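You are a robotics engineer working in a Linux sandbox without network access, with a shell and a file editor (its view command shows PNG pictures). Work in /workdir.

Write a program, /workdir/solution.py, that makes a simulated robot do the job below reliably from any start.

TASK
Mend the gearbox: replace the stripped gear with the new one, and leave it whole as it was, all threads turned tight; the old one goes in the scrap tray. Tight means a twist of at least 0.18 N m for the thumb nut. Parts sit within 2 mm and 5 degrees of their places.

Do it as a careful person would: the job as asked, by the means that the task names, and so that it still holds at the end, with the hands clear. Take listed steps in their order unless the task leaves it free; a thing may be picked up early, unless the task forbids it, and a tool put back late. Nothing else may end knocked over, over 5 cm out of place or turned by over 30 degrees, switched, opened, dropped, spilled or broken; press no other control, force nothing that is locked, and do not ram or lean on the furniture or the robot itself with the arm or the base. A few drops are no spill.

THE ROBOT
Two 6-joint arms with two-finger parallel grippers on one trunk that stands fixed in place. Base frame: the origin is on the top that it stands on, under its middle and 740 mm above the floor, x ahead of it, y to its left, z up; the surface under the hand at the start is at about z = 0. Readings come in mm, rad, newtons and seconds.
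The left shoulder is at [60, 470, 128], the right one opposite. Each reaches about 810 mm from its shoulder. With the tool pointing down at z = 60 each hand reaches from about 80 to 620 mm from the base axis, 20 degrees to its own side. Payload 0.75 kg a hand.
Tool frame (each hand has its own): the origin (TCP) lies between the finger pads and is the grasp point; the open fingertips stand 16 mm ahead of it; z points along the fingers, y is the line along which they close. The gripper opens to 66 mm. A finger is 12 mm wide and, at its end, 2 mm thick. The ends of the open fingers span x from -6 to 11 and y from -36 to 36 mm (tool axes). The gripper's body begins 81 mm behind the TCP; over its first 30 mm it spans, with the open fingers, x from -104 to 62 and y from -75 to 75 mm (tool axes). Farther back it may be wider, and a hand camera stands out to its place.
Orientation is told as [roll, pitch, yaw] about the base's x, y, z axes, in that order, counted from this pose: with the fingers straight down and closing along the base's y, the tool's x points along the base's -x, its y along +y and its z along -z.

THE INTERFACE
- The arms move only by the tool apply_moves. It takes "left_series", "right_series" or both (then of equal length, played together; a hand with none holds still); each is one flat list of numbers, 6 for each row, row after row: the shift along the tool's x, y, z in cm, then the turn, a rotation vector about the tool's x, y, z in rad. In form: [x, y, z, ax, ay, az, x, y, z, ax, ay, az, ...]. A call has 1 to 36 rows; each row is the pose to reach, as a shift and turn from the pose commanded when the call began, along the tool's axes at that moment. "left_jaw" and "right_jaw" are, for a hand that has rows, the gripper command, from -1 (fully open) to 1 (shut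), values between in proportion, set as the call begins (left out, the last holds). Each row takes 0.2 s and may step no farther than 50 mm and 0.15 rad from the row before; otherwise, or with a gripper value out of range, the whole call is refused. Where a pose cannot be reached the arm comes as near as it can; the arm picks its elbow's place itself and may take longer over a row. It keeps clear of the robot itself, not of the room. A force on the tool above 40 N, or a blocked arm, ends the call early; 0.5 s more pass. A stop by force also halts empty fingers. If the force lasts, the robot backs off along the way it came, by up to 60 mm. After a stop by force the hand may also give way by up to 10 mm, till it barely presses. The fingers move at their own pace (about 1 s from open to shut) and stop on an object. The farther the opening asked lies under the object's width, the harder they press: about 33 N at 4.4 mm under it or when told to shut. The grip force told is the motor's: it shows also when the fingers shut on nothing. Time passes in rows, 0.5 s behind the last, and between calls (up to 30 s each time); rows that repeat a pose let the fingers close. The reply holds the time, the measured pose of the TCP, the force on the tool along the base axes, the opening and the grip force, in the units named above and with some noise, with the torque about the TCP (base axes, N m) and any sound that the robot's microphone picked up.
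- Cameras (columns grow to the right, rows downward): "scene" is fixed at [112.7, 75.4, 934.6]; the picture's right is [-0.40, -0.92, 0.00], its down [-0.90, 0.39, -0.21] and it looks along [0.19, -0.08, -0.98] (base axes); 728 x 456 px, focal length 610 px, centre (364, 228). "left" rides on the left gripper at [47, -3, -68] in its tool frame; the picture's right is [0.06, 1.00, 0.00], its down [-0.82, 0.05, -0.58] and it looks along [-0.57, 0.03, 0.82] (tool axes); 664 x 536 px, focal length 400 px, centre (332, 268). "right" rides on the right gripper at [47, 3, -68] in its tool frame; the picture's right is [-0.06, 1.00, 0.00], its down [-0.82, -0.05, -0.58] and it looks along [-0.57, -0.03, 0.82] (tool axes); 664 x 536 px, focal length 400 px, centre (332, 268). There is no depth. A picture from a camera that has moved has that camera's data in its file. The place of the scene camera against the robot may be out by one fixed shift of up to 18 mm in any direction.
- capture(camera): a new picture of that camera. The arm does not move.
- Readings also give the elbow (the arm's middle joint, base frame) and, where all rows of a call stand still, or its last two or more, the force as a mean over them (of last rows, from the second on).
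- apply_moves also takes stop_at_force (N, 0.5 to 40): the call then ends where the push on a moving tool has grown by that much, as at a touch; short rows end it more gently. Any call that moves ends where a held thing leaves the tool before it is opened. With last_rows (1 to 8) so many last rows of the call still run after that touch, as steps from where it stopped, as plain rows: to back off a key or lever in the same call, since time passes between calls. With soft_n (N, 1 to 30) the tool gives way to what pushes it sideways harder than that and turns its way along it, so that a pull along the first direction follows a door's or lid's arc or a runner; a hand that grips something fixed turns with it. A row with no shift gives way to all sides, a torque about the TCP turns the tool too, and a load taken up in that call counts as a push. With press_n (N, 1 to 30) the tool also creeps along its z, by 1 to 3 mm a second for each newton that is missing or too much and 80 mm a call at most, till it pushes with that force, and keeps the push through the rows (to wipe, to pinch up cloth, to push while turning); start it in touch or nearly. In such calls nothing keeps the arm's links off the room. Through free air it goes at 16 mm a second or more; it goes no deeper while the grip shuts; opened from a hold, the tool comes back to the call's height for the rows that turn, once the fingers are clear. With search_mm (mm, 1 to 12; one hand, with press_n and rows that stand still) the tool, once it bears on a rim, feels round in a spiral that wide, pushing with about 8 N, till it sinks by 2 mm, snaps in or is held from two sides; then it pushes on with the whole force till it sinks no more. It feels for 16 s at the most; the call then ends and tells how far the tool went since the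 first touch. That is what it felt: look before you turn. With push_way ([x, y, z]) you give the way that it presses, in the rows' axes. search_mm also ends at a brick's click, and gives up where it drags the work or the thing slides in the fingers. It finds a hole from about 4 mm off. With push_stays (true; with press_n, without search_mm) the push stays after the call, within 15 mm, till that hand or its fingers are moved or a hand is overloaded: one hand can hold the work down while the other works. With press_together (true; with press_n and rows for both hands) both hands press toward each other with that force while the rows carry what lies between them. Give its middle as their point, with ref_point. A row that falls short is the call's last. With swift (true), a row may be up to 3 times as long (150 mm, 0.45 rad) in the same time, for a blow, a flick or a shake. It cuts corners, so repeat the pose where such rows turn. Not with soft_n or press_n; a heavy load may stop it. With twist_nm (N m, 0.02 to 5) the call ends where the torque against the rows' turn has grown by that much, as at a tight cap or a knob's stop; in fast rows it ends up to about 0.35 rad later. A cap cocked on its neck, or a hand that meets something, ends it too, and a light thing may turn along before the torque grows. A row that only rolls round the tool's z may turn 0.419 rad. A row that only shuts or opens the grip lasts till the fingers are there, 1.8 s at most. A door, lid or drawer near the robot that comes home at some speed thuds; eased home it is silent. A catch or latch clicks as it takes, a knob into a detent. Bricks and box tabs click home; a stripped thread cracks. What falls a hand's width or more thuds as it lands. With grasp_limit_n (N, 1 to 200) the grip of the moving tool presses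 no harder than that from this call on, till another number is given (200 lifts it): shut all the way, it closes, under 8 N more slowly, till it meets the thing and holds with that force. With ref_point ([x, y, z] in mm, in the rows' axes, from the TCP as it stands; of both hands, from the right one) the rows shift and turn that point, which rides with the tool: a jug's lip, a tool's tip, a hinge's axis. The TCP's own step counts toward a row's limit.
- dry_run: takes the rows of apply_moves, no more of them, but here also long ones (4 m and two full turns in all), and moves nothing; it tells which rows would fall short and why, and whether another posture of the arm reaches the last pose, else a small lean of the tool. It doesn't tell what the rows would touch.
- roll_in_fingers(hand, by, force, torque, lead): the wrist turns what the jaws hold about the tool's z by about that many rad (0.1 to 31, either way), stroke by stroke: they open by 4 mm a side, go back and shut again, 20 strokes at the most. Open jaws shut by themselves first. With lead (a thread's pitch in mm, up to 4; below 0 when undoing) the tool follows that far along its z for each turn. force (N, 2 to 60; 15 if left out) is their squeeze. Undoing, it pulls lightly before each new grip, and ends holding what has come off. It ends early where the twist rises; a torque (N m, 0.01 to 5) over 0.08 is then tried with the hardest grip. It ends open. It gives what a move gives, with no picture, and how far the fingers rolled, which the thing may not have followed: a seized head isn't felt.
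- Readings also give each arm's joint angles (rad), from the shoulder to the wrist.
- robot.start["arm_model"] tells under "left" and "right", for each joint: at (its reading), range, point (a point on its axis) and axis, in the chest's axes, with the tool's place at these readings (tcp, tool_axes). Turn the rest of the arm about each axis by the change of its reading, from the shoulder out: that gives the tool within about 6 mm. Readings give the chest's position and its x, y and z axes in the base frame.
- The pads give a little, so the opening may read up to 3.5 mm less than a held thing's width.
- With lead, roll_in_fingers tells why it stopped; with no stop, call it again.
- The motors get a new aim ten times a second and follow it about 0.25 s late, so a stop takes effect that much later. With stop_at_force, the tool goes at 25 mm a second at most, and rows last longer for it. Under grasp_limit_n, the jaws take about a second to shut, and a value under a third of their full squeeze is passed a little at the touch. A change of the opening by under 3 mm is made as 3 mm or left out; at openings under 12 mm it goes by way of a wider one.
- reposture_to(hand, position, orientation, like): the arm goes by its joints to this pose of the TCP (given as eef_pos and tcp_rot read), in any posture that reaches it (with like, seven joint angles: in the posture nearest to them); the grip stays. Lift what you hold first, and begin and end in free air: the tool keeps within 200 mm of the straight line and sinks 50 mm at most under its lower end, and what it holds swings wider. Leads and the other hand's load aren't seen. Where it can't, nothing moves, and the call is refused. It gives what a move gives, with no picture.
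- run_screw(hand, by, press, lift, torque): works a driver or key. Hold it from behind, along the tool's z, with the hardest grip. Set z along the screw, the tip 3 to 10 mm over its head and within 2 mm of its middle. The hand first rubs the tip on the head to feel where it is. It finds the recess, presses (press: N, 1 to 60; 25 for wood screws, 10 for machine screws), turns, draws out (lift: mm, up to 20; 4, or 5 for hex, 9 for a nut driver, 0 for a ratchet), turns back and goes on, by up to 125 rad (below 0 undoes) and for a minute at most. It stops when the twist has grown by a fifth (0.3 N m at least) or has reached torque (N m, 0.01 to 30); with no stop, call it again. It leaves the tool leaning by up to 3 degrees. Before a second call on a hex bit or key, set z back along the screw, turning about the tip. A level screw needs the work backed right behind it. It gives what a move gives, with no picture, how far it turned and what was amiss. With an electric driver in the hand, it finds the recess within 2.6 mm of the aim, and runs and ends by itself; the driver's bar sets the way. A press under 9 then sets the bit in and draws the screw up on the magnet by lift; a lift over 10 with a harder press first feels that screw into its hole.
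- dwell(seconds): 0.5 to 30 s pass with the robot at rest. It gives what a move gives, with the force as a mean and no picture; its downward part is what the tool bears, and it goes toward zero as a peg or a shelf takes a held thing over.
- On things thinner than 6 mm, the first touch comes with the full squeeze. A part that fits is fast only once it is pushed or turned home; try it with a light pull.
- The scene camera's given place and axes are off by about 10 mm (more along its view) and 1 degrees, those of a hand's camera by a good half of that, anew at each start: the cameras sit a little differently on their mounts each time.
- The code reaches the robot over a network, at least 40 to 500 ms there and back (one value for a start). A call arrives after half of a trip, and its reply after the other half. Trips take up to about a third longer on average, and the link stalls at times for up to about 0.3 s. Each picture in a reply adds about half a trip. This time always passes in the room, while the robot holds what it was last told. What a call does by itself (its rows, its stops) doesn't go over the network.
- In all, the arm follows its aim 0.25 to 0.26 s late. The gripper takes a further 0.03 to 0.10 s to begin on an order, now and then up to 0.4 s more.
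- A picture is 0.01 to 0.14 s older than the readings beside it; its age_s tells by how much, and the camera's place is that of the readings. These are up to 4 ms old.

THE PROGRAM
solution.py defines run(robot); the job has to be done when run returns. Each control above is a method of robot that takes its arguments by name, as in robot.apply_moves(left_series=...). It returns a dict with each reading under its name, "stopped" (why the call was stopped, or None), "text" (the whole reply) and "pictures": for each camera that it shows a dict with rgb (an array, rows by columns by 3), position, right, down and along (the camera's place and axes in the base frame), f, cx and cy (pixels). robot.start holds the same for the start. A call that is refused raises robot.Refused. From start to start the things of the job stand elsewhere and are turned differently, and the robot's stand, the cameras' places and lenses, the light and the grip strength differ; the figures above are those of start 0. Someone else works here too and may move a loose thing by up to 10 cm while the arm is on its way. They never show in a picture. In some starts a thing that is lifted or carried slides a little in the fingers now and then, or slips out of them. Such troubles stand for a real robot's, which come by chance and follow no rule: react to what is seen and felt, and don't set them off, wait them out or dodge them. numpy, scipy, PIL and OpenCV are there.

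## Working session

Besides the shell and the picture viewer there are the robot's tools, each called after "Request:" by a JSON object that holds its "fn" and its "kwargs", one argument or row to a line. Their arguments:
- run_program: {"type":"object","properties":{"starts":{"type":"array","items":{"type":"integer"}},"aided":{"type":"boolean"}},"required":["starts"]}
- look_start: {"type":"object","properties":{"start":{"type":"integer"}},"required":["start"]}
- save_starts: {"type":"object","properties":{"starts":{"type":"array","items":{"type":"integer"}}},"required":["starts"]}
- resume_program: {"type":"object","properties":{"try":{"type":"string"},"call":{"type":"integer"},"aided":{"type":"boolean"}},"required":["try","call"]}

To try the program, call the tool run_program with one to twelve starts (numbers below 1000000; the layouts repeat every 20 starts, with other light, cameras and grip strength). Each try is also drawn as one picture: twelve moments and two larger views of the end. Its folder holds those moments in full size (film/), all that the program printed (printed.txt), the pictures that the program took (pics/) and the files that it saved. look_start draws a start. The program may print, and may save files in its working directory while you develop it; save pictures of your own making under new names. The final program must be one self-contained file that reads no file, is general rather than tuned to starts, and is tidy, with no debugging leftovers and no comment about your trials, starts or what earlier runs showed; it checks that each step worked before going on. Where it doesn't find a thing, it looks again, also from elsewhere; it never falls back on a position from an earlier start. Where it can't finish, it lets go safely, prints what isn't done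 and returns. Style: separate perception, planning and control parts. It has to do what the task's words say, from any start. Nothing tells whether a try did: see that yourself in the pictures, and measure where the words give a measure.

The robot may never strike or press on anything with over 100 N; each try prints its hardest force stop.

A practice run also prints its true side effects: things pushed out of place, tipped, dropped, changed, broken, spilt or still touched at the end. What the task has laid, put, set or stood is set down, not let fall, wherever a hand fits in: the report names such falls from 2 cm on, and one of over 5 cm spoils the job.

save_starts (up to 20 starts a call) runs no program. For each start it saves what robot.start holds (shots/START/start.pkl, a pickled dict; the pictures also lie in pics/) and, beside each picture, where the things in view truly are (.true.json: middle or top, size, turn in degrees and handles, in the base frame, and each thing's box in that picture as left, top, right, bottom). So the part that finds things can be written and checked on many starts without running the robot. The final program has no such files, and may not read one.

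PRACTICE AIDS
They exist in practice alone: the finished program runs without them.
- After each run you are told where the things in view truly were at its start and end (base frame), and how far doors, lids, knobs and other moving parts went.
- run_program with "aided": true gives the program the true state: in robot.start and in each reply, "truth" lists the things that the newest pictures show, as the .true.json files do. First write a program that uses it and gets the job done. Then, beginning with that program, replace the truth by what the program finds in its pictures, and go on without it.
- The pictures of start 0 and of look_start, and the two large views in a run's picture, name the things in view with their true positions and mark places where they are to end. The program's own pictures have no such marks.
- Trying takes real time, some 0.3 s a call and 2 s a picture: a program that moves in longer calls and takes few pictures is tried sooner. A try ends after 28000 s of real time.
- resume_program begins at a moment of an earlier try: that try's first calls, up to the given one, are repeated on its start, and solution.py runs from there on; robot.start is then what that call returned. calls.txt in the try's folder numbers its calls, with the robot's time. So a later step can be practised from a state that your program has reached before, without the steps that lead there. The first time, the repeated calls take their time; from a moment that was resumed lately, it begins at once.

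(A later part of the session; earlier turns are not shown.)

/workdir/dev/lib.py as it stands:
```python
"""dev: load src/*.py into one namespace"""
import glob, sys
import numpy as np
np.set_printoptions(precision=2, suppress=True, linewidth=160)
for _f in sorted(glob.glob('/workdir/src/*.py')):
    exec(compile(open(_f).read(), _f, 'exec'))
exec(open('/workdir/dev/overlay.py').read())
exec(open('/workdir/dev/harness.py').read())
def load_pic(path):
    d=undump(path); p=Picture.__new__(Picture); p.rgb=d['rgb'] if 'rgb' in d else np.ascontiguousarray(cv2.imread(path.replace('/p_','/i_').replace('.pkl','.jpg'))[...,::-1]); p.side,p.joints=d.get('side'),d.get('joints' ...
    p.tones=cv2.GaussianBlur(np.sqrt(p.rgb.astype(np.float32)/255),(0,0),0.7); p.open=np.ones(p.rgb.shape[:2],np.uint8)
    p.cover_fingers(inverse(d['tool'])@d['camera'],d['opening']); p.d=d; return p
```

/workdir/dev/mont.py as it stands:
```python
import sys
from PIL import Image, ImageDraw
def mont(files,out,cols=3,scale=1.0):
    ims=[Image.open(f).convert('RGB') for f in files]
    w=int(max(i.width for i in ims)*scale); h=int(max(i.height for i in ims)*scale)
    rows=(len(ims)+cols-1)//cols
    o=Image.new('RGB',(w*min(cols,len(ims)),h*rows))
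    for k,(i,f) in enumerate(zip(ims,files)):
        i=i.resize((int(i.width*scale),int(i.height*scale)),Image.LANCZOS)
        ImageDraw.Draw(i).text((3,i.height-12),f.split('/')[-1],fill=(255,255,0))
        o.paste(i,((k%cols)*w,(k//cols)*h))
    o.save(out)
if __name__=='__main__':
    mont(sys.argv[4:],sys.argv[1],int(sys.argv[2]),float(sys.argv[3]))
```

Request:
{"fn": "run_program", "kwargs": {
  "starts": [160,161,164,166,168,169,173,174,175,177,178,179],
  "aided": true
}}

```text
start 160: the program ran to its end; ended at 1369 s after 850 calls; force stops 0; side effects: none; picture: runs/036_start160/film.png
truly, at the start (base frame, mm): gearbox housing middle [326.0, 35.0, 58.0], turned -100.0 degrees; new gear middle [167.0, 261.0, 16.0], turned -119.0 degrees; blue gear middle [312.0, 48.0, 65.0], turned -100.0 degrees; red gear middle [305.0, 10.0, 73.0], turned -100.0 degrees; bridge bar middle [312.0, 48.0, 89.0], turned -100.0 degrees; thumb nut middle [328.0, 141.0, 100.0], turned -100.0 degrees; thumb nut middle [296.0, -45.0, 100.0], turned -100.0 degrees; stripped gear middle [318.0, 87.0, 57.0], turned -100.0 degrees; scrap top [324.0, -167.0, 14.0], turned -90.0 degrees; scrap tray middle [324.0, -167.0, 23.0], turned -90.0 degrees; repair board middle [325.0, 101.0, 9.0], turned -90.0 degrees; gearbox leaflet middle [581.0, 71.0, 133.0], turned -89.0 degrees; duster middle [375.0, -421.0, 16.0], its own corners [[297.0, -471.0, 1.0], [269.0, -394.0, 10.0], [463.0, -411.0, 1.0], [377.0, -510.0, 4.0]], 30% lying open
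truly, at the end (base frame, mm): gearbox housing middle [326.0, 36.0, 58.0], turned -100.0 degrees; new gear middle [319.0, 87.0, 57.0], turned -129.0 degrees; blue gear middle [312.0, 49.0, 65.0], turned -103.0 degrees; red gear middle [305.0, 10.0, 73.0], turned -103.0 degrees; bridge bar middle [312.0, 48.0, 89.0], turned -100.0 degrees; thumb nut middle [328.0, 141.0, 100.0], turned 170.0 degrees; thumb nut middle [296.0, -44.0, 100.0], turned -135.0 degrees; stripped gear middle [326.0, -166.0, 24.0], turned -115.0 degrees; scrap top [324.0, -167.0, 14.0], turned -90.0 degrees; duster middle [375.0, -421.0, 16.0], its own corners [[297.0, -471.0, 1.0], [269.0, -394.0, 10.0], [463.0, -411.0, 1.0], [377.0, -510.0, 4.0]], 30% lying open; scrap tray middle [324.0, -167.0, 23.0], turned -90.0 degrees; orange club t-shirt middle [350.0, 613.0, 39.0], its own corners (two of the hem, then the upper outer ends) [[354.0, 694.0, 6.0], [373.0, 618.0, 5.0], [251.0, 597.0, 5.0], [423.0, 674.0, 7.0]], the middle of its top edge [297.0, 521.0, 6.0], 17% lying open; laundry tub middle [340.0, 622.0, 45.0], turned -180.0 degrees; repair board middle [325.0, 101.0, 9.0], turned -90.0 degrees
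real 1636 s

start 161: the program ran to its end; ended at 1198 s after 740 calls; force stops 0; side effects: none; picture: runs/036_start161/film.png
truly, at the start (base frame, mm): gearbox housing middle [319.0, 55.0, 58.0], turned -81.0 degrees; new gear middle [339.0, 263.0, 20.0], turned -61.0 degrees; blue gear middle [301.0, 62.0, 65.0], turned -81.0 degrees; red gear middle [307.0, 24.0, 73.0], turned -81.0 degrees; bridge bar middle [301.0, 62.0, 89.0], turned -81.0 degrees; thumb nut middle [285.0, 155.0, 100.0], turned -81.0 degrees; thumb nut middle [316.0, -30.0, 100.0], turned -81.0 degrees; stripped gear middle [294.0, 101.0, 57.0], turned -81.0 degrees; scrap top [368.0, -200.0, 14.0], turned -88.0 degrees; scrap tray middle [368.0, -200.0, 23.0], turned -88.0 degrees; repair board middle [360.0, 68.0, 9.0], turned -88.0 degrees; gearbox leaflet middle [647.0, 22.0, 133.0], turned -83.0 degrees; duster middle [424.0, -471.0, 16.0], its own corners [[346.0, -521.0, 1.0], [319.0, -445.0, 10.0], [513.0, -461.0, 1.0], [427.0, -560.0, 4.0]], 30% lying open
truly, at the end (base frame, mm): gearbox housing middle [318.0, 55.0, 58.0], turned -81.0 degrees; new gear middle [294.0, 101.0, 57.0], turned -97.0 degrees; blue gear middle [300.0, 63.0, 65.0], turned -84.0 degrees; red gear middle [307.0, 24.0, 73.0], turned -84.0 degrees; bridge bar middle [301.0, 63.0, 89.0], turned -81.0 degrees; thumb nut middle [285.0, 155.0, 100.0], turned 168.0 degrees; thumb nut middle [316.0, -30.0, 100.0], turned -92.0 degrees; stripped gear middle [372.0, -200.0, 24.0], turned -116.0 degrees; scrap top [368.0, -200.0, 14.0], turned -88.0 degrees; duster middle [424.0, -471.0, 16.0], its own corners [[346.0, -521.0, 1.0], [319.0, -445.0, 10.0], [513.0, -461.0, 1.0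], [427.0, -560.0, 4.0]], 30% lying open; orange club t-shirt middle [400.0, 563.0, 39.0], its own corners (two of the hem, then the upper outer ends) [[405.0, 644.0, 6.0], [423.0, 568.0, 5.0], [302.0, 547.0, 5.0], [473.0, 624.0, 7.0]], the middle of its top edge [348.0, 471.0, 6.0], 17% lying open; scrap tray middle [368.0, -200.0, 23.0], turned -88.0 degrees; laundry tub middle [390.0, 572.0, 45.0], turned 180.0 degrees; repair board middle [360.0, 68.0, 9.0], turned -88.0 degrees
real 1504 s

start 164: the program ran to its end; ended at 1247 s after 761 calls; force stops 0; side effects: none; picture: runs/036_start164/film.png
truly, at the start (base frame, mm): gearbox housing middle [381.0, -17.0, 58.0], turned -102.0 degrees; new gear middle [353.0, 188.0, 24.0], turned 133.0 degrees; blue gear middle [367.0, -4.0, 65.0], turned -102.0 degrees; red gear middle [359.0, -42.0, 73.0], turned -102.0 degrees; bridge bar middle [367.0, -4.0, 89.0], turned -102.0 degrees; thumb nut middle [386.0, 88.0, 100.0], turned -102.0 degrees; thumb nut middle [348.0, -96.0, 100.0], turned -102.0 degrees; stripped gear middle [375.0, 34.0, 57.0], turned -102.0 degrees; scrap top [385.0, -257.0, 14.0], turned -89.0 degrees; repair board middle [380.0, 11.0, 9.0], turned -89.0 degrees; scrap tray middle [385.0, -257.0, 23.0], turned -89.0 degrees; gearbox leaflet middle [656.0, 24.0, 133.0], turned -90.0 degrees; duster middle [425.0, -521.0, 16.0], its own corners [[347.0, -571.0, 1.0], [319.0, -494.0, 10.0], [513.0, -511.0, 1.0], [427.0, -610.0, 4.0]], 30% lying open
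truly, at the end (base frame, mm): gearbox housing middle [381.0, -17.0, 58.0], turned -102.0 degrees; new gear middle [375.0, 34.0, 57.0], turned 77.0 degrees; blue gear middle [367.0, -4.0, 65.0], turned -105.0 degrees; red gear middle [359.0, -42.0, 73.0], turned -105.0 degrees; bridge bar middle [366.0, -4.0, 89.0], turned -102.0 degrees; thumb nut middle [386.0, 88.0, 100.0], turned 157.0 degrees; thumb nut middle [348.0, -96.0, 100.0], turned -122.0 degrees; stripped gear middle [387.0, -256.0, 24.0], turned -124.0 degrees; scrap top [385.0, -257.0, 14.0], turned -89.0 degrees; orange club t-shirt middle [400.0, 513.0, 39.0], its own corners (two of the hem, then the upper outer ends) [[404.0, 594.0, 6.0], [423.0, 518.0, 5.0], [301.0, 497.0, 5.0], [473.0, 574.0, 7.0]], the middle of its top edge [347.0, 421.0, 6.0], 17% lying open; scrap tray middle [385.0, -257.0, 23.0], turned -89.0 degrees; laundry tub middle [390.0, 522.0, 45.0], turned -180.0 degrees; duster middle [425.0, -521.0, 16.0], its own corners [[347.0, -571.0, 1.0], [319.0, -494.0, 10.0], [513.0, -511.0, 1.0], [427.0, -610.0, 4.0]], 30% lying open
Setback: the stripped gear has been moved.
real 1594 s

start 166: the program ran to its end; ended at 1321 s after 789 calls; force stops 0; side effects: none; picture: runs/036_start166/film.png
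truly, at the start (base frame, mm): gearbox housing middle [349.0, 84.0, 58.0], turned -86.0 degrees; new gear middle [285.0, 345.0, 20.0], turned 165.0 degrees; blue gear middle [331.0, 93.0, 65.0], turned -86.0 degrees; red gear middle [334.0, 55.0, 73.0], turned -86.0 degrees; bridge bar middle [332.0, 93.0, 89.0], turned -86.0 degrees; thumb nut middle [326.0, 187.0, 100.0], turned -86.0 degrees; thumb nut middle [337.0, -1.0, 100.0], turned -86.0 degrees; stripped gear middle [329.0, 132.0, 57.0], turned -86.0 degrees; scrap top [312.0, -187.0, 14.0], turned -91.0 degrees; repair board middle [319.0, 80.0, 9.0], turned -91.0 degrees; scrap tray middle [312.0, -187.0, 23.0], turned -91.0 degrees; gearbox leaflet middle [594.0, 132.0, 133.0], turned -94.0 degrees; duster middle [374.0, -421.0, 16.0], its own corners [[296.0, -471.0, 1.0], [269.0, -395.0, 10.0], [463.0, -411.0, 1.0], [377.0, -510.0, 4.0]], 30% lying open
truly, at the end (base frame, mm): gearbox housing middle [349.0, 84.0, 58.0], turned -87.0 degrees; new gear middle [330.0, 131.0, 57.0], turned 101.0 degrees; blue gear middle [332.0, 92.0, 65.0], turned -90.0 degrees; red gear middle [334.0, 53.0, 73.0], turned -91.0 degrees; bridge bar middle [332.0, 92.0, 89.0], turned -87.0 degrees; thumb nut middle [326.0, 186.0, 100.0], turned 176.0 degrees; thumb nut middle [337.0, -1.0, 100.0], turned -145.0 degrees; stripped gear middle [313.0, -188.0, 24.0], turned -92.0 degrees; scrap top [312.0, -187.0, 14.0], turned -91.0 degrees; duster middle [374.0, -421.0, 16.0], its own corners [[296.0, -471.0, 1.0], [269.0, -395.0, 10.0], [463.0, -411.0, 1.0], [377.0, -510.0, 4.0]], 30% lying open; scrap tray middle [312.0, -187.0, 23.0], turned -91.0 degrees; orange club t-shirt middle [350.0, 613.0, 39.0], its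 own corners (two of the hem, then the upper outer ends) [[355.0, 694.0, 6.0], [373.0, 618.0, 5.0], [252.0, 597.0, 5.0], [423.0, 674.0, 7.0]], the middle of its top edge [298.0, 521.0, 6.0], 17% lying open; laundry tub middle [340.0, 622.0, 45.0], turned 180.0 degrees; repair board middle [319.0, 80.0, 9.0], turned -91.0 degrees
real 1610 s

start 168: the program ran to its end; ended at 1467 s after 803 calls; force stops 0; side effects: none; picture: runs/036_start168/film.png
truly, at the start (base frame, mm): gearbox housing middle [403.0, 30.0, 58.0], turned -83.0 degrees; new gear middle [326.0, 271.0, 24.0], turned -166.0 degrees; blue gear middle [385.0, 38.0, 65.0], turned -83.0 degrees; red gear middle [390.0, -1.0, 73.0], turned -83.0 degrees; bridge bar middle [385.0, 38.0, 89.0], turned -83.0 degrees; thumb nut middle [374.0, 131.0, 100.0], turned -83.0 degrees; thumb nut middle [397.0, -55.0, 100.0], turned -83.0 degrees; stripped gear middle [381.0, 77.0, 57.0], turned -83.0 degrees; scrap top [374.0, -221.0, 14.0], turned -91.0 degrees; repair board middle [379.0, 47.0, 9.0], turned -91.0 degrees; scrap tray middle [374.0, -221.0, 23.0], turned -91.0 degrees; gearbox leaflet middle [640.0, 49.0, 133.0], turned -89.0 degrees; duster middle [424.0, -471.0, 16.0], its own corners [[346.0, -521.0, 1.0], [319.0, -445.0, 10.0], [513.0, -461.0, 1.0], [427.0, -560.0, 4.0]], 30% lying open
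truly, at the end (base frame, mm): gearbox housing middle [403.0, 30.0, 58.0], turned -83.0 degrees; new gear middle [381.0, 77.0, 57.0], turned 134.0 degrees; blue gear middle [386.0, 38.0, 65.0], turned -64.0 degrees; red gear middle [391.0, -1.0, 73.0], turned -86.0 degrees; bridge bar middle [386.0, 38.0, 89.0], turned -83.0 degrees; thumb nut middle [374.0, 131.0, 100.0], turned 150.0 degrees; thumb nut middle [397.0, -55.0, 100.0], turned -96.0 degrees; stripped gear middle [374.0, -221.0, 24.0], turned -107.0 degrees; scrap top [374.0, -221.0, 14.0], turned -91.0 degrees; duster middle [424.0, -471.0, 16.0], its own corners [[346.0, -521.0, 1.0], [319.0, -445.0, 10.0], [513.0, -461.0, 1.0], [427.0, -560.0, 4.0]], 30% lying open; scrap tray middle [374.0, -221.0, 23.0], turned -91.0 degrees; repair board middle [380.0, 47.0, 9.0], turned -91.0 degrees
real 1750 s

start 169: the program ran to its end; ended at 1369 s after 736 calls; force stops 0; side effects: none; picture: runs/036_start169/film.png
truly, at the start (base frame, mm): gearbox housing middle [324.0, -116.0, 58.0], turned -115.0 degrees; new gear middle [286.0, 163.0, 20.0], turned 17.0 degrees; blue gear middle [313.0, -100.0, 65.0], turned -115.0 degrees; red gear middle [297.0, -136.0, 73.0], turned -115.0 degrees; bridge bar middle [313.0, -100.0, 89.0], turned -115.0 degrees; thumb nut middle [352.0, -15.0, 100.0], turned -115.0 degrees; thumb nut middle [274.0, -186.0, 100.0], turned -115.0 degrees; stripped gear middle [329.0, -65.0, 57.0], turned -115.0 degrees; scrap top [329.0, -344.0, 14.0], turned -89.0 degrees; repair board middle [325.0, -76.0, 9.0], turned -89.0 degrees; gearbox leaflet middle [599.0, -29.0, 133.0], turned -94.0 degrees; scrap tray middle [329.0, -344.0, 23.0],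 turned -89.0 degrees; duster middle [375.0, -571.0, 16.0], its own corners [[297.0, -621.0, 1.0], [269.0, -544.0, 10.0], [463.0, -561.0, 1.0], [377.0, -660.0, 4.0]], 30% lying open
truly, at the end (base frame, mm): gearbox housing middle [324.0, -116.0, 58.0], turned -115.0 degrees; new gear middle [330.0, -64.0, 57.0], turned -10.0 degrees; blue gear middle [313.0, -100.0, 65.0], turned -118.0 degrees; red gear middle [297.0, -135.0, 73.0], turned -95.0 degrees; bridge bar middle [314.0, -100.0, 89.0], turned -115.0 degrees; thumb nut middle [353.0, -15.0, 100.0], turned -163.0 degrees; thumb nut middle [274.0, -185.0, 100.0], turned -166.0 degrees; stripped gear middle [331.0, -344.0, 24.0], turned -165.0 degrees; scrap top [329.0, -344.0, 14.0], turned -89.0 degrees; orange club t-shirt middle [350.0, 463.0, 39.0], its own corners (two of the hem, then the upper outer ends) [[354.0, 544.0, 6.0], [373.0, 468.0, 5.0], [251.0, 447.0, 5.0], [423.0, 524.0, 7.0]], the middle of its top edge [297.0, 371.0, 6.0], 17% lying open; scrap tray middle [329.0, -344.0, 23.0], turned -89.0 degrees; laundry tub middle [340.0, 472.0, 45.0], turned -180.0 degrees; duster middle [375.0, -571.0, 16.0], its own corners [[297.0, -621.0, 1.0], [269.0, -544.0, 10.0], [463.0, -561.0, 1.0], [377.0, -660.0, 4.0]], 30% lying open; repair board middle [325.0, -76.0, 9.0], turned -89.0 degrees
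real 1605 s

start 173: the program ran to its end; ended at 1406 s after 832 calls; force stops 0; side effects: none; picture: runs/036_start173/film.png
truly, at the start (base frame, mm): gearbox housing middle [303.0, 25.0, 58.0], turned -91.0 degrees; new gear middle [284.0, 361.0, 20.0], turned 14.0 degrees; blue gear middle [286.0, 35.0, 65.0], turned -91.0 degrees; red gear middle [286.0, -4.0, 73.0], turned -91.0 degrees; bridge bar middle [286.0, 35.0, 89.0], turned -91.0 degrees; thumb nut middle [287.0, 129.0, 100.0], turned -91.0 degrees; thumb nut middle [285.0, -59.0, 100.0], turned -91.0 degrees; stripped gear middle [287.0, 74.0, 57.0], turned -91.0 degrees; scrap top [331.0, -174.0, 14.0], turned -87.0 degrees; repair board middle [316.0, 94.0, 9.0], turned -87.0 degrees; scrap tray middle [331.0, -174.0, 23.0], turned -87.0 degrees; gearbox leaflet middle [606.0, 87.0, 133.0], turned -93.0 degrees; duster middle [374.0, -421.0, 16.0], its own corners [[296.0, -471.0, 1.0], [269.0, -395.0, 10.0], [463.0, -411.0, 1.0], [377.0, -510.0, 4.0]], 30% lying open
truly, at the end (base frame, mm): gearbox housing middle [302.0, 24.0, 58.0], turned -91.0 degrees; new gear middle [286.0, 74.0, 57.0], turned -50.0 degrees; blue gear middle [286.0, 34.0, 65.0], turned -93.0 degrees; red gear middle [285.0, -5.0, 73.0], turned -116.0 degrees; bridge bar middle [286.0, 35.0, 89.0], turned -91.0 degrees; thumb nut middle [287.0, 129.0, 100.0], turned 176.0 degrees; thumb nut middle [285.0, -59.0, 100.0], turned -132.0 degrees; stripped gear middle [334.0, -174.0, 24.0], turned -118.0 degrees; scrap top [331.0, -174.0, 14.0], turned -87.0 degrees; duster middle [374.0, -421.0, 16.0], its own corners [[296.0, -471.0, 1.0], [269.0, -395.0, 10.0], [463.0, -411.0, 1.0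], [377.0, -510.0, 4.0]], 30% lying open; scrap tray middle [331.0, -174.0, 23.0], turned -87.0 degrees; orange club t-shirt middle [350.0, 613.0, 39.0], its own corners (two of the hem, then the upper outer ends) [[355.0, 694.0, 6.0], [373.0, 618.0, 5.0], [252.0, 597.0, 5.0], [423.0, 674.0, 7.0]], the middle of its top edge [298.0, 521.0, 6.0], 17% lying open; laundry tub middle [340.0, 622.0, 45.0], turned 180.0 degrees; repair board middle [316.0, 94.0, 9.0], turned -87.0 degrees
Setback: the part slipped out of the fingers.
real 1711 s

start 174: the program ran to its end; ended at 1164 s after 743 calls; force stops 0; side effects: none; picture: runs/036_start174/film.png
truly, at the start (base frame, mm): gearbox housing middle [334.0, 0.0, 58.0], turned -77.0 degrees; new gear middle [348.0, 266.0, 20.0], turned 136.0 degrees; blue gear middle [316.0, 6.0, 65.0], turned -77.0 degrees; red gear middle [325.0, -32.0, 73.0], turned -77.0 degrees; bridge bar middle [316.0, 6.0, 89.0], turned -77.0 degrees; thumb nut middle [295.0, 98.0, 100.0], turned -77.0 degrees; thumb nut middle [337.0, -86.0, 100.0], turned -77.0 degrees; stripped gear middle [307.0, 44.0, 57.0], turned -77.0 degrees; scrap top [373.0, -234.0, 14.0], turned -89.0 degrees; scrap tray middle [373.0, -234.0, 23.0], turned -89.0 degrees; repair board middle [368.0, 34.0, 9.0], turned -89.0 degrees; gearbox leaflet middle [643.0, 41.0, 133.0], turned -85.0 degrees; duster middle [424.0, -521.0, 16.0], its own corners [[346.0, -571.0, 1.0], [319.0, -495.0, 10.0], [513.0, -511.0, 1.0], [427.0, -610.0, 4.0]], 30% lying open
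truly, at the end (base frame, mm): gearbox housing middle [334.0, 0.0, 58.0], turned -78.0 degrees; new gear middle [308.0, 44.0, 57.0], turned 104.0 degrees; blue gear middle [316.0, 6.0, 65.0], turned -81.0 degrees; red gear middle [324.0, -32.0, 73.0], turned -80.0 degrees; bridge bar middle [315.0, 6.0, 89.0], turned -78.0 degrees; thumb nut middle [296.0, 98.0, 100.0], turned -152.0 degrees; thumb nut middle [336.0, -86.0, 100.0], turned -103.0 degrees; stripped gear middle [375.0, -235.0, 24.0], turned -115.0 degrees; scrap top [373.0, -234.0, 14.0], turned -89.0 degrees; orange club t-shirt middle [400.0, 513.0, 39.0], its own corners (two of the hem, then the upper outer ends) [[405.0, 594.0, 6.0], [423.0, 518.0, 5.0], [302.0, 497.0, 5.0], [473.0, 574.0, 7.0]], the middle of its top edge [348.0, 421.0, 6.0], 17% lying open; scrap tray middle [373.0, -234.0, 23.0], turned -89.0 degrees; laundry tub middle [390.0, 522.0, 45.0], turned 180.0 degrees; duster middle [424.0, -521.0, 16.0], its own corners [[346.0, -571.0, 1.0], [319.0, -495.0, 10.0], [513.0, -511.0, 1.0], [427.0, -610.0, 4.0]], 30% lying open; repair board middle [368.0, 34.0, 9.0], turned -89.0 degrees
real 1483 s

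start 175: the program ran to its end; ended at 1303 s after 815 calls; force stops 0; side effects: none; picture: runs/036_start175/film.png
truly, at the start (base frame, mm): gearbox housing middle [395.0, -9.0, 58.0], turned -117.0 degrees; new gear middle [336.0, 261.0, 20.0], turned 65.0 degrees; blue gear middle [385.0, 8.0, 65.0], turned -117.0 degrees; red gear middle [367.0, -27.0, 73.0], turned -117.0 degrees; bridge bar middle [385.0, 8.0, 89.0], turned -117.0 degrees; thumb nut middle [427.0, 92.0, 100.0], turned -117.0 degrees; thumb nut middle [342.0, -76.0, 100.0], turned -117.0 degrees; stripped gear middle [402.0, 43.0, 57.0], turned -117.0 degrees; scrap top [369.0, -223.0, 14.0], turned -89.0 degrees; scrap tray middle [369.0, -223.0, 23.0], turned -89.0 degrees; repair board middle [365.0, 45.0, 9.0], turned -89.0 degrees; duster middle [425.0, -471.0, 16.0], its own corners [[347.0, -521.0, 1.0], [319.0, -444.0, 10.0], [513.0, -461.0, 1.0], [427.0, -560.0, 4.0]], 30% lying open; gearbox leaflet middle [655.0, 61.0, 133.0], turned -87.0 degrees
truly, at the end (base frame, mm): gearbox housing middle [395.0, -8.0, 58.0], turned -116.0 degrees; new gear middle [401.0, 43.0, 57.0], turned -6.0 degrees; blue gear middle [384.0, 8.0, 65.0], turned -119.0 degrees; red gear middle [367.0, -27.0, 73.0], turned -119.0 degrees; bridge bar middle [384.0, 9.0, 89.0], turned -117.0 degrees; thumb nut middle [426.0, 92.0, 100.0], turned -54.0 degrees; thumb nut middle [342.0, -76.0, 100.0], turned 135.0 degrees; stripped gear middle [369.0, -223.0, 24.0], turned -96.0 degrees; scrap top [369.0, -223.0, 14.0], turned -89.0 degrees; scrap tray middle [369.0, -223.0, 23.0], turned -89.0 degrees; duster middle [425.0, -471.0, 16.0], its own corners [[347.0, -521.0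, 1.0], [319.0, -444.0, 10.0], [513.0, -461.0, 1.0], [427.0, -560.0, 4.0]], 30% lying open; orange club t-shirt middle [400.0, 563.0, 39.0], its own corners (two of the hem, then the upper outer ends) [[404.0, 644.0, 6.0], [423.0, 568.0, 5.0], [301.0, 547.0, 5.0], [473.0, 624.0, 7.0]], the middle of its top edge [347.0, 471.0, 6.0], 17% lying open; laundry tub middle [390.0, 572.0, 45.0], turned -180.0 degrees; repair board middle [365.0, 45.0, 9.0], turned -89.0 degrees
Setback: the stripped gear has been moved.
real 1657 s

start 177: the program ran to its end; ended at 1224 s after 776 calls; force stops 0; side effects: none; picture: runs/036_start177/film.png
truly, at the start (base frame, mm): gearbox housing middle [351.0, 30.0, 58.0], turned -108.0 degrees; new gear middle [225.0, 221.0, 20.0], turned 151.0 degrees; blue gear middle [338.0, 45.0, 65.0], turned -108.0 degrees; red gear middle [326.0, 8.0, 73.0], turned -108.0 degrees; bridge bar middle [338.0, 45.0, 89.0], turned -108.0 degrees; thumb nut middle [367.0, 134.0, 100.0], turned -108.0 degrees; thumb nut middle [309.0, -44.0, 100.0], turned -108.0 degrees; stripped gear middle [350.0, 82.0, 57.0], turned -108.0 degrees; scrap top [377.0, -195.0, 14.0], turned -87.0 degrees; repair board middle [361.0, 73.0, 9.0], turned -87.0 degrees; scrap tray middle [377.0, -195.0, 23.0], turned -87.0 degrees; gearbox leaflet middle [651.0, 5.0, 133.0], turned -85.0 degrees; duster middle [425.0, -471.0, 16.0], its own corners [[347.0, -521.0, 1.0], [319.0, -444.0, 10.0], [513.0, -461.0, 1.0], [427.0, -560.0, 4.0]], 30% lying open
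truly, at the end (base frame, mm): gearbox housing middle [351.0, 30.0, 58.0], turned -108.0 degrees; new gear middle [351.0, 82.0, 57.0], turned 87.0 degrees; blue gear middle [339.0, 45.0, 65.0], turned -111.0 degrees; red gear middle [326.0, 8.0, 73.0], turned -111.0 degrees; bridge bar middle [338.0, 44.0, 89.0], turned -108.0 degrees; thumb nut middle [368.0, 134.0, 100.0], turned 137.0 degrees; thumb nut middle [309.0, -45.0, 100.0], turned -149.0 degrees; stripped gear middle [380.0, -194.0, 24.0], turned -115.0 degrees; scrap top [377.0, -195.0, 14.0], turned -87.0 degrees; duster middle [425.0, -471.0, 16.0], its own corners [[347.0, -521.0, 1.0], [319.0, -444.0, 10.0], [513.0, -461.0, 1.0], [427.0, -560.0, 4.0]], 30% lying open; orange club t-shirt middle [400.0, 563.0, 39.0], its own corners (two of the hem, then the upper outer ends) [[404.0, 644.0, 6.0], [423.0, 568.0, 5.0], [301.0, 547.0, 5.0], [473.0, 624.0, 7.0]], the middle of its top edge [347.0, 471.0, 6.0], 17% lying open; scrap tray middle [377.0, -195.0, 23.0], turned -87.0 degrees; laundry tub middle [390.0, 572.0, 45.0], turned -180.0 degrees; repair board middle [361.0, 73.0, 9.0], turned -87.0 degrees
real 1517 s

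start 178: the program ran to its end; ended at 1145 s after 733 calls; force stops 0; side effects: none; picture: runs/036_start178/film.png
truly, at the start (base frame, mm): gearbox housing middle [320.0, -91.0, 58.0], turned -99.0 degrees; new gear middle [255.0, 206.0, 23.0], turned -28.0 degrees; blue gear middle [305.0, -78.0, 65.0], turned -99.0 degrees; red gear middle [299.0, -117.0, 73.0], turned -99.0 degrees; bridge bar middle [305.0, -78.0, 89.0], turned -99.0 degrees; thumb nut middle [320.0, 15.0, 100.0], turned -99.0 degrees; thumb nut middle [291.0, -171.0, 100.0], turned -99.0 degrees; stripped gear middle [312.0, -40.0, 57.0], turned -99.0 degrees; scrap top [332.0, -291.0, 14.0], turned -89.0 degrees; repair board middle [328.0, -23.0, 9.0], turned -89.0 degrees; scrap tray middle [332.0, -291.0, 23.0], turned -89.0 degrees; gearbox leaflet middle [602.0, -86.0, 133.0], turned -92.0 degrees; transistor box middle [705.0, -218.0, 444.0], turned -88.0 degrees; duster middle [375.0, -571.0, 16.0], its own corners [[297.0, -621.0, 1.0], [269.0, -544.0, 10.0], [463.0, -561.0, 1.0], [377.0, -660.0, 4.0]], 30% lying open
truly, at the end (base frame, mm): gearbox housing middle [320.0, -90.0, 58.0], turned -99.0 degrees; new gear middle [311.0, -40.0, 57.0], turned -82.0 degrees; blue gear middle [305.0, -78.0, 65.0], turned -57.0 degrees; red gear middle [299.0, -116.0, 73.0], turned -102.0 degrees; bridge bar middle [305.0, -78.0, 89.0], turned -99.0 degrees; thumb nut middle [320.0, 15.0, 100.0], turned 146.0 degrees; thumb nut middle [290.0, -171.0, 100.0], turned -143.0 degrees; stripped gear middle [335.0, -289.0, 24.0], turned -158.0 degrees; scrap top [333.0, -291.0, 14.0], turned -89.0 degrees; orange club t-shirt middle [350.0, 463.0, 39.0],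 its own corners (two of the hem, then the upper outer ends) [[354.0, 544.0, 6.0], [373.0, 468.0, 5.0], [251.0, 447.0, 5.0], [423.0, 524.0, 7.0]], the middle of its top edge [297.0, 371.0, 6.0], 17% lying open; laundry tub middle [340.0, 472.0, 45.0], turned -180.0 degrees; scrap tray middle [333.0, -291.0, 23.0], turned -89.0 degrees; duster middle [375.0, -571.0, 16.0], its own corners [[297.0, -621.0, 1.0], [269.0, -544.0, 10.0], [463.0, -561.0, 1.0], [377.0, -660.0, 4.0]], 30% lying open
real 1541 s

start 179: the program ran to its end; ended at 481 s after 249 calls; force stops 0; side effects: none; picture: runs/036_start179/film.png
truly, at the start (base frame, mm): gearbox housing middle [379.0, 74.0, 58.0], turned -91.0 degrees; new gear middle [304.0, 260.0, 27.0], turned -88.0 degrees; blue gear middle [363.0, 84.0, 65.0], turned -91.0 degrees; red gear middle [362.0, 45.0, 73.0], turned -91.0 degrees; bridge bar middle [363.0, 84.0, 89.0], turned -91.0 degrees; thumb nut middle [366.0, 178.0, 100.0], turned -91.0 degrees; thumb nut middle [361.0, -10.0, 100.0], turned -91.0 degrees; stripped gear middle [364.0, 123.0, 57.0], turned -91.0 degrees; scrap top [380.0, -196.0, 14.0], turned -88.0 degrees; scrap tray middle [380.0, -196.0, 23.0], turned -88.0 degrees; repair board middle [371.0, 72.0, 9.0], turned -88.0 degrees; gearbox leaflet middle [646.0, 90.0, 133.0], turned -89.0 degrees; duster middle [424.0, -421.0, 16.0], its own corners [[346.0, -471.0, 1.0], [319.0, -395.0, 10.0], [513.0, -411.0, 1.0], [427.0, -510.0, 4.0]], 30% lying open; orange club t-shirt middle [400.0, 613.0, 39.0], its own corners (two of the hem, then the upper outer ends) [[405.0, 694.0, 6.0], [423.0, 618.0, 5.0], [302.0, 597.0, 5.0], [473.0, 674.0, 7.0]], the middle of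 its top edge [348.0, 521.0, 6.0], 17% lying open
truly, at the end (base frame, mm): gearbox housing middle [379.0, 74.0, 58.0], turned -91.0 degrees; new gear middle [304.0, 260.0, 27.0], turned -88.0 degrees; blue gear middle [363.0, 84.0, 65.0], turned -91.0 degrees; red gear middle [362.0, 45.0, 73.0], turned -91.0 degrees; bridge bar middle [363.0, 84.0, 89.0], turned -91.0 degrees; thumb nut middle [385.0, 285.0, 17.0], turned -72.0 degrees; thumb nut middle [363.0, -8.0, 108.0], turned 28.0 degrees; stripped gear middle [364.0, 123.0, 57.0], turned -91.0 degrees; scrap top [380.0, -196.0, 14.0], turned -88.0 degrees; duster middle [424.0, -421.0, 16.0], its own corners [[346.0, -471.0, 1.0], [319.0, -395.0, 10.0], [513.0, -411.0, 1.0], [427.0, -510.0, 4.0]], 30% lying open; scrap tray middle [380.0, -196.0, 23.0], turned -88.0 degrees; orange club t-shirt middle [400.0, 613.0, 39.0], its own corners (two of the hem, then the upper outer ends) [[405.0, 694.0, 6.0], [423.0, 618.0, 5.0], [302.0, 597.0, 5.0], [473.0, 674.0, 7.0]], the middle of its top edge [348.0, 521.0, 6.0], 17% lying open; laundry tub middle [390.0, 622.0, 45.0], turned 180.0 degrees; repair board middle [371.0, 72.0, 9.0], turned -88.0 degrees
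Setback: there is no room to lay the right nut down.
Setback: there is no room to lay the right nut down.
Setback: there is no room to lay the right nut down.
Setback: there is no room to lay the right nut down.
Setback: there is no room to lay the right nut down.
Setback: there is no room to lay the right nut down.
Setback: there is no room to lay the right nut down.
Not done: take the right nut off
Setback: there is no room to lay the right nut down.
Setback: there is no room to lay the right nut down.
Setback: there is no room to lay the right nut down.
real 628 s
```

```bash
cd /workdir; rm -rf dev/old/src_036; cp -r src dev/old/src_036; cat dev/t5.py; ls runs/036_start179/ | grep ck_; grep -a "choose\|!!" runs/036_start179/trace.txt | head -12 | cut -c1-200; for r in runs/036_*; do echo $r $(grep -a "tighten" $r/trace.txt | sed 's/.*tighten//' | tr '\n' ';'); done
```

```text
exec(open('/workdir/dev/lib.py').read())
def draw_map(b,extra=()):
    im=np.zeros(b.levels.shape+(3,),np.uint8); im[b.levels==0]=(90,150,200); im[b.levels==10]=(80,160,80)
    im=np.ascontiguousarray(im[::-1,::-1]); im=cv2.resize(im,None,fx=2,fy=2,interpolation=0)
    P=lambda p:(int((b.YS[-1]-p[1])/1.5),int((b.XS[-1]-p[0])/1.5))
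    def poly(w,hx,hy,c): cv2.polylines(im,[np.array([P(q) for q in carry(w,[(-hx,-hy,0),(hx,-hy,0),(hx,hy,0),(-hx,hy,0)])])],True,c,1)
    poly(b.gearbox,113,52,(255,255,255))
    for s in (470,-470): cv2.circle(im,P((60,s)),int(560/1.5),(0,255,255),1)
    for q,w in [(q,q.place) for q in b.parts if q.place is not None]+list(extra):
        if q.kind.teeth: cv2.circle(im,P(w[:3,3]),int(q.kind.size[0]/1.5),(255,0,255),2)
        else: poly(w,*q.kind.size[:2],(255,0,255))
    return im
def ck(d,k=1): return undump(sorted(glob.glob(d+'/ck_*.pkl'),key=lambda f:int(f.split('_')[-1][:-4]))[k])
if __name__=='__main__':
    ims=[draw_map(ck(d).bench) for d in sys.argv[1:]]
    cv2.imwrite('/tmp/m.png',np.vstack([np.hstack(ims[i:i+2]) for i in range(0,len(ims),2)]))
ck_1.pkl
ck_116.pkl
ck_31.pkl
#30 t73   choose_grasp bar = left [ 0.   0.  17.5] None
#30 t73   choose_spot left bar [ 0.   0.  17.5] [373.7  87.2  85. ] = [199. 153.   0.] [199.  153.   17.5]
#31 t81   choose_grasp left nut None = left [ 0.   0.  19.5] None
#107 t215   choose_spot left left nut [-0.5  0.  20.4] [374.5 182.4 119.6] None = [394. 288.  10.] [393.4 288.2  30.4]
#116 t235   choose_grasp right nut None = right [ 0.   0.  19.5] None
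#232 t430 !! choose_spot there is no room to lay the right nut down
#233 t434 !! choose_spot there is no room to lay the right nut down
#234 t436 !! choose_spot there is no room to lay the right nut down
#235 t440 !! choose_spot there is no room to lay the right nut down
#236 t442 !! choose_spot there is no room to lay the right nut down
#237 t445 !! choose_spot there is no room to lay the right nut down
#238 t448 !! choose_spot there is no room to lay the right nut down
runs/036_start160 left nut = 0.33; right nut = 0.28;
runs/036_start161 left nut = 0.29; right nut = 0.28;
runs/036_start164 left nut = 0.28; right nut = 0.29;
runs/036_start166 left nut = 0.30; right nut = 0.33;
runs/036_start168 left nut = 0.29; right nut = 0.29;
runs/036_start169 left nut = 0.29; right nut = 0.28;
runs/036_start173 left nut = 0.27; right nut = 0.28;
runs/036_start174 left nut = 0.31; right nut = 0.30;
runs/036_start175 left nut = 0.30; right nut = 0.30;
runs/036_start177 left nut = 0.27; right nut = 0.30;
runs/036_start178 left nut = 0.27; right nut = 0.28;
runs/036_start179
```

```bash
cd /workdir; python3 dev/t5.py runs/036_start179 runs/036_start175 runs/036_start168 runs/036_start164; ls runs/036_start179/i_0[0-3]*.jpg; python3 dev/mont.py /tmp/m2.png 4 0.5 $(ls runs/036_start179/i_0[0-2]*.jpg | head -12)
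```

```text
runs/036_start179/i_006.jpg
runs/036_start179/i_008.jpg
runs/036_start179/i_010.jpg
runs/036_start179/i_012.jpg
runs/036_start179/i_014.jpg
runs/036_start179/i_016.jpg
runs/036_start179/i_019.jpg
runs/036_start179/i_021.jpg
runs/036_start179/i_023.jpg
runs/036_start179/i_025.jpg
runs/036_start179/i_027.jpg
runs/036_start179/i_030.jpg
runs/036_start179/i_034.jpg
runs/036_start179/i_036.jpg
```

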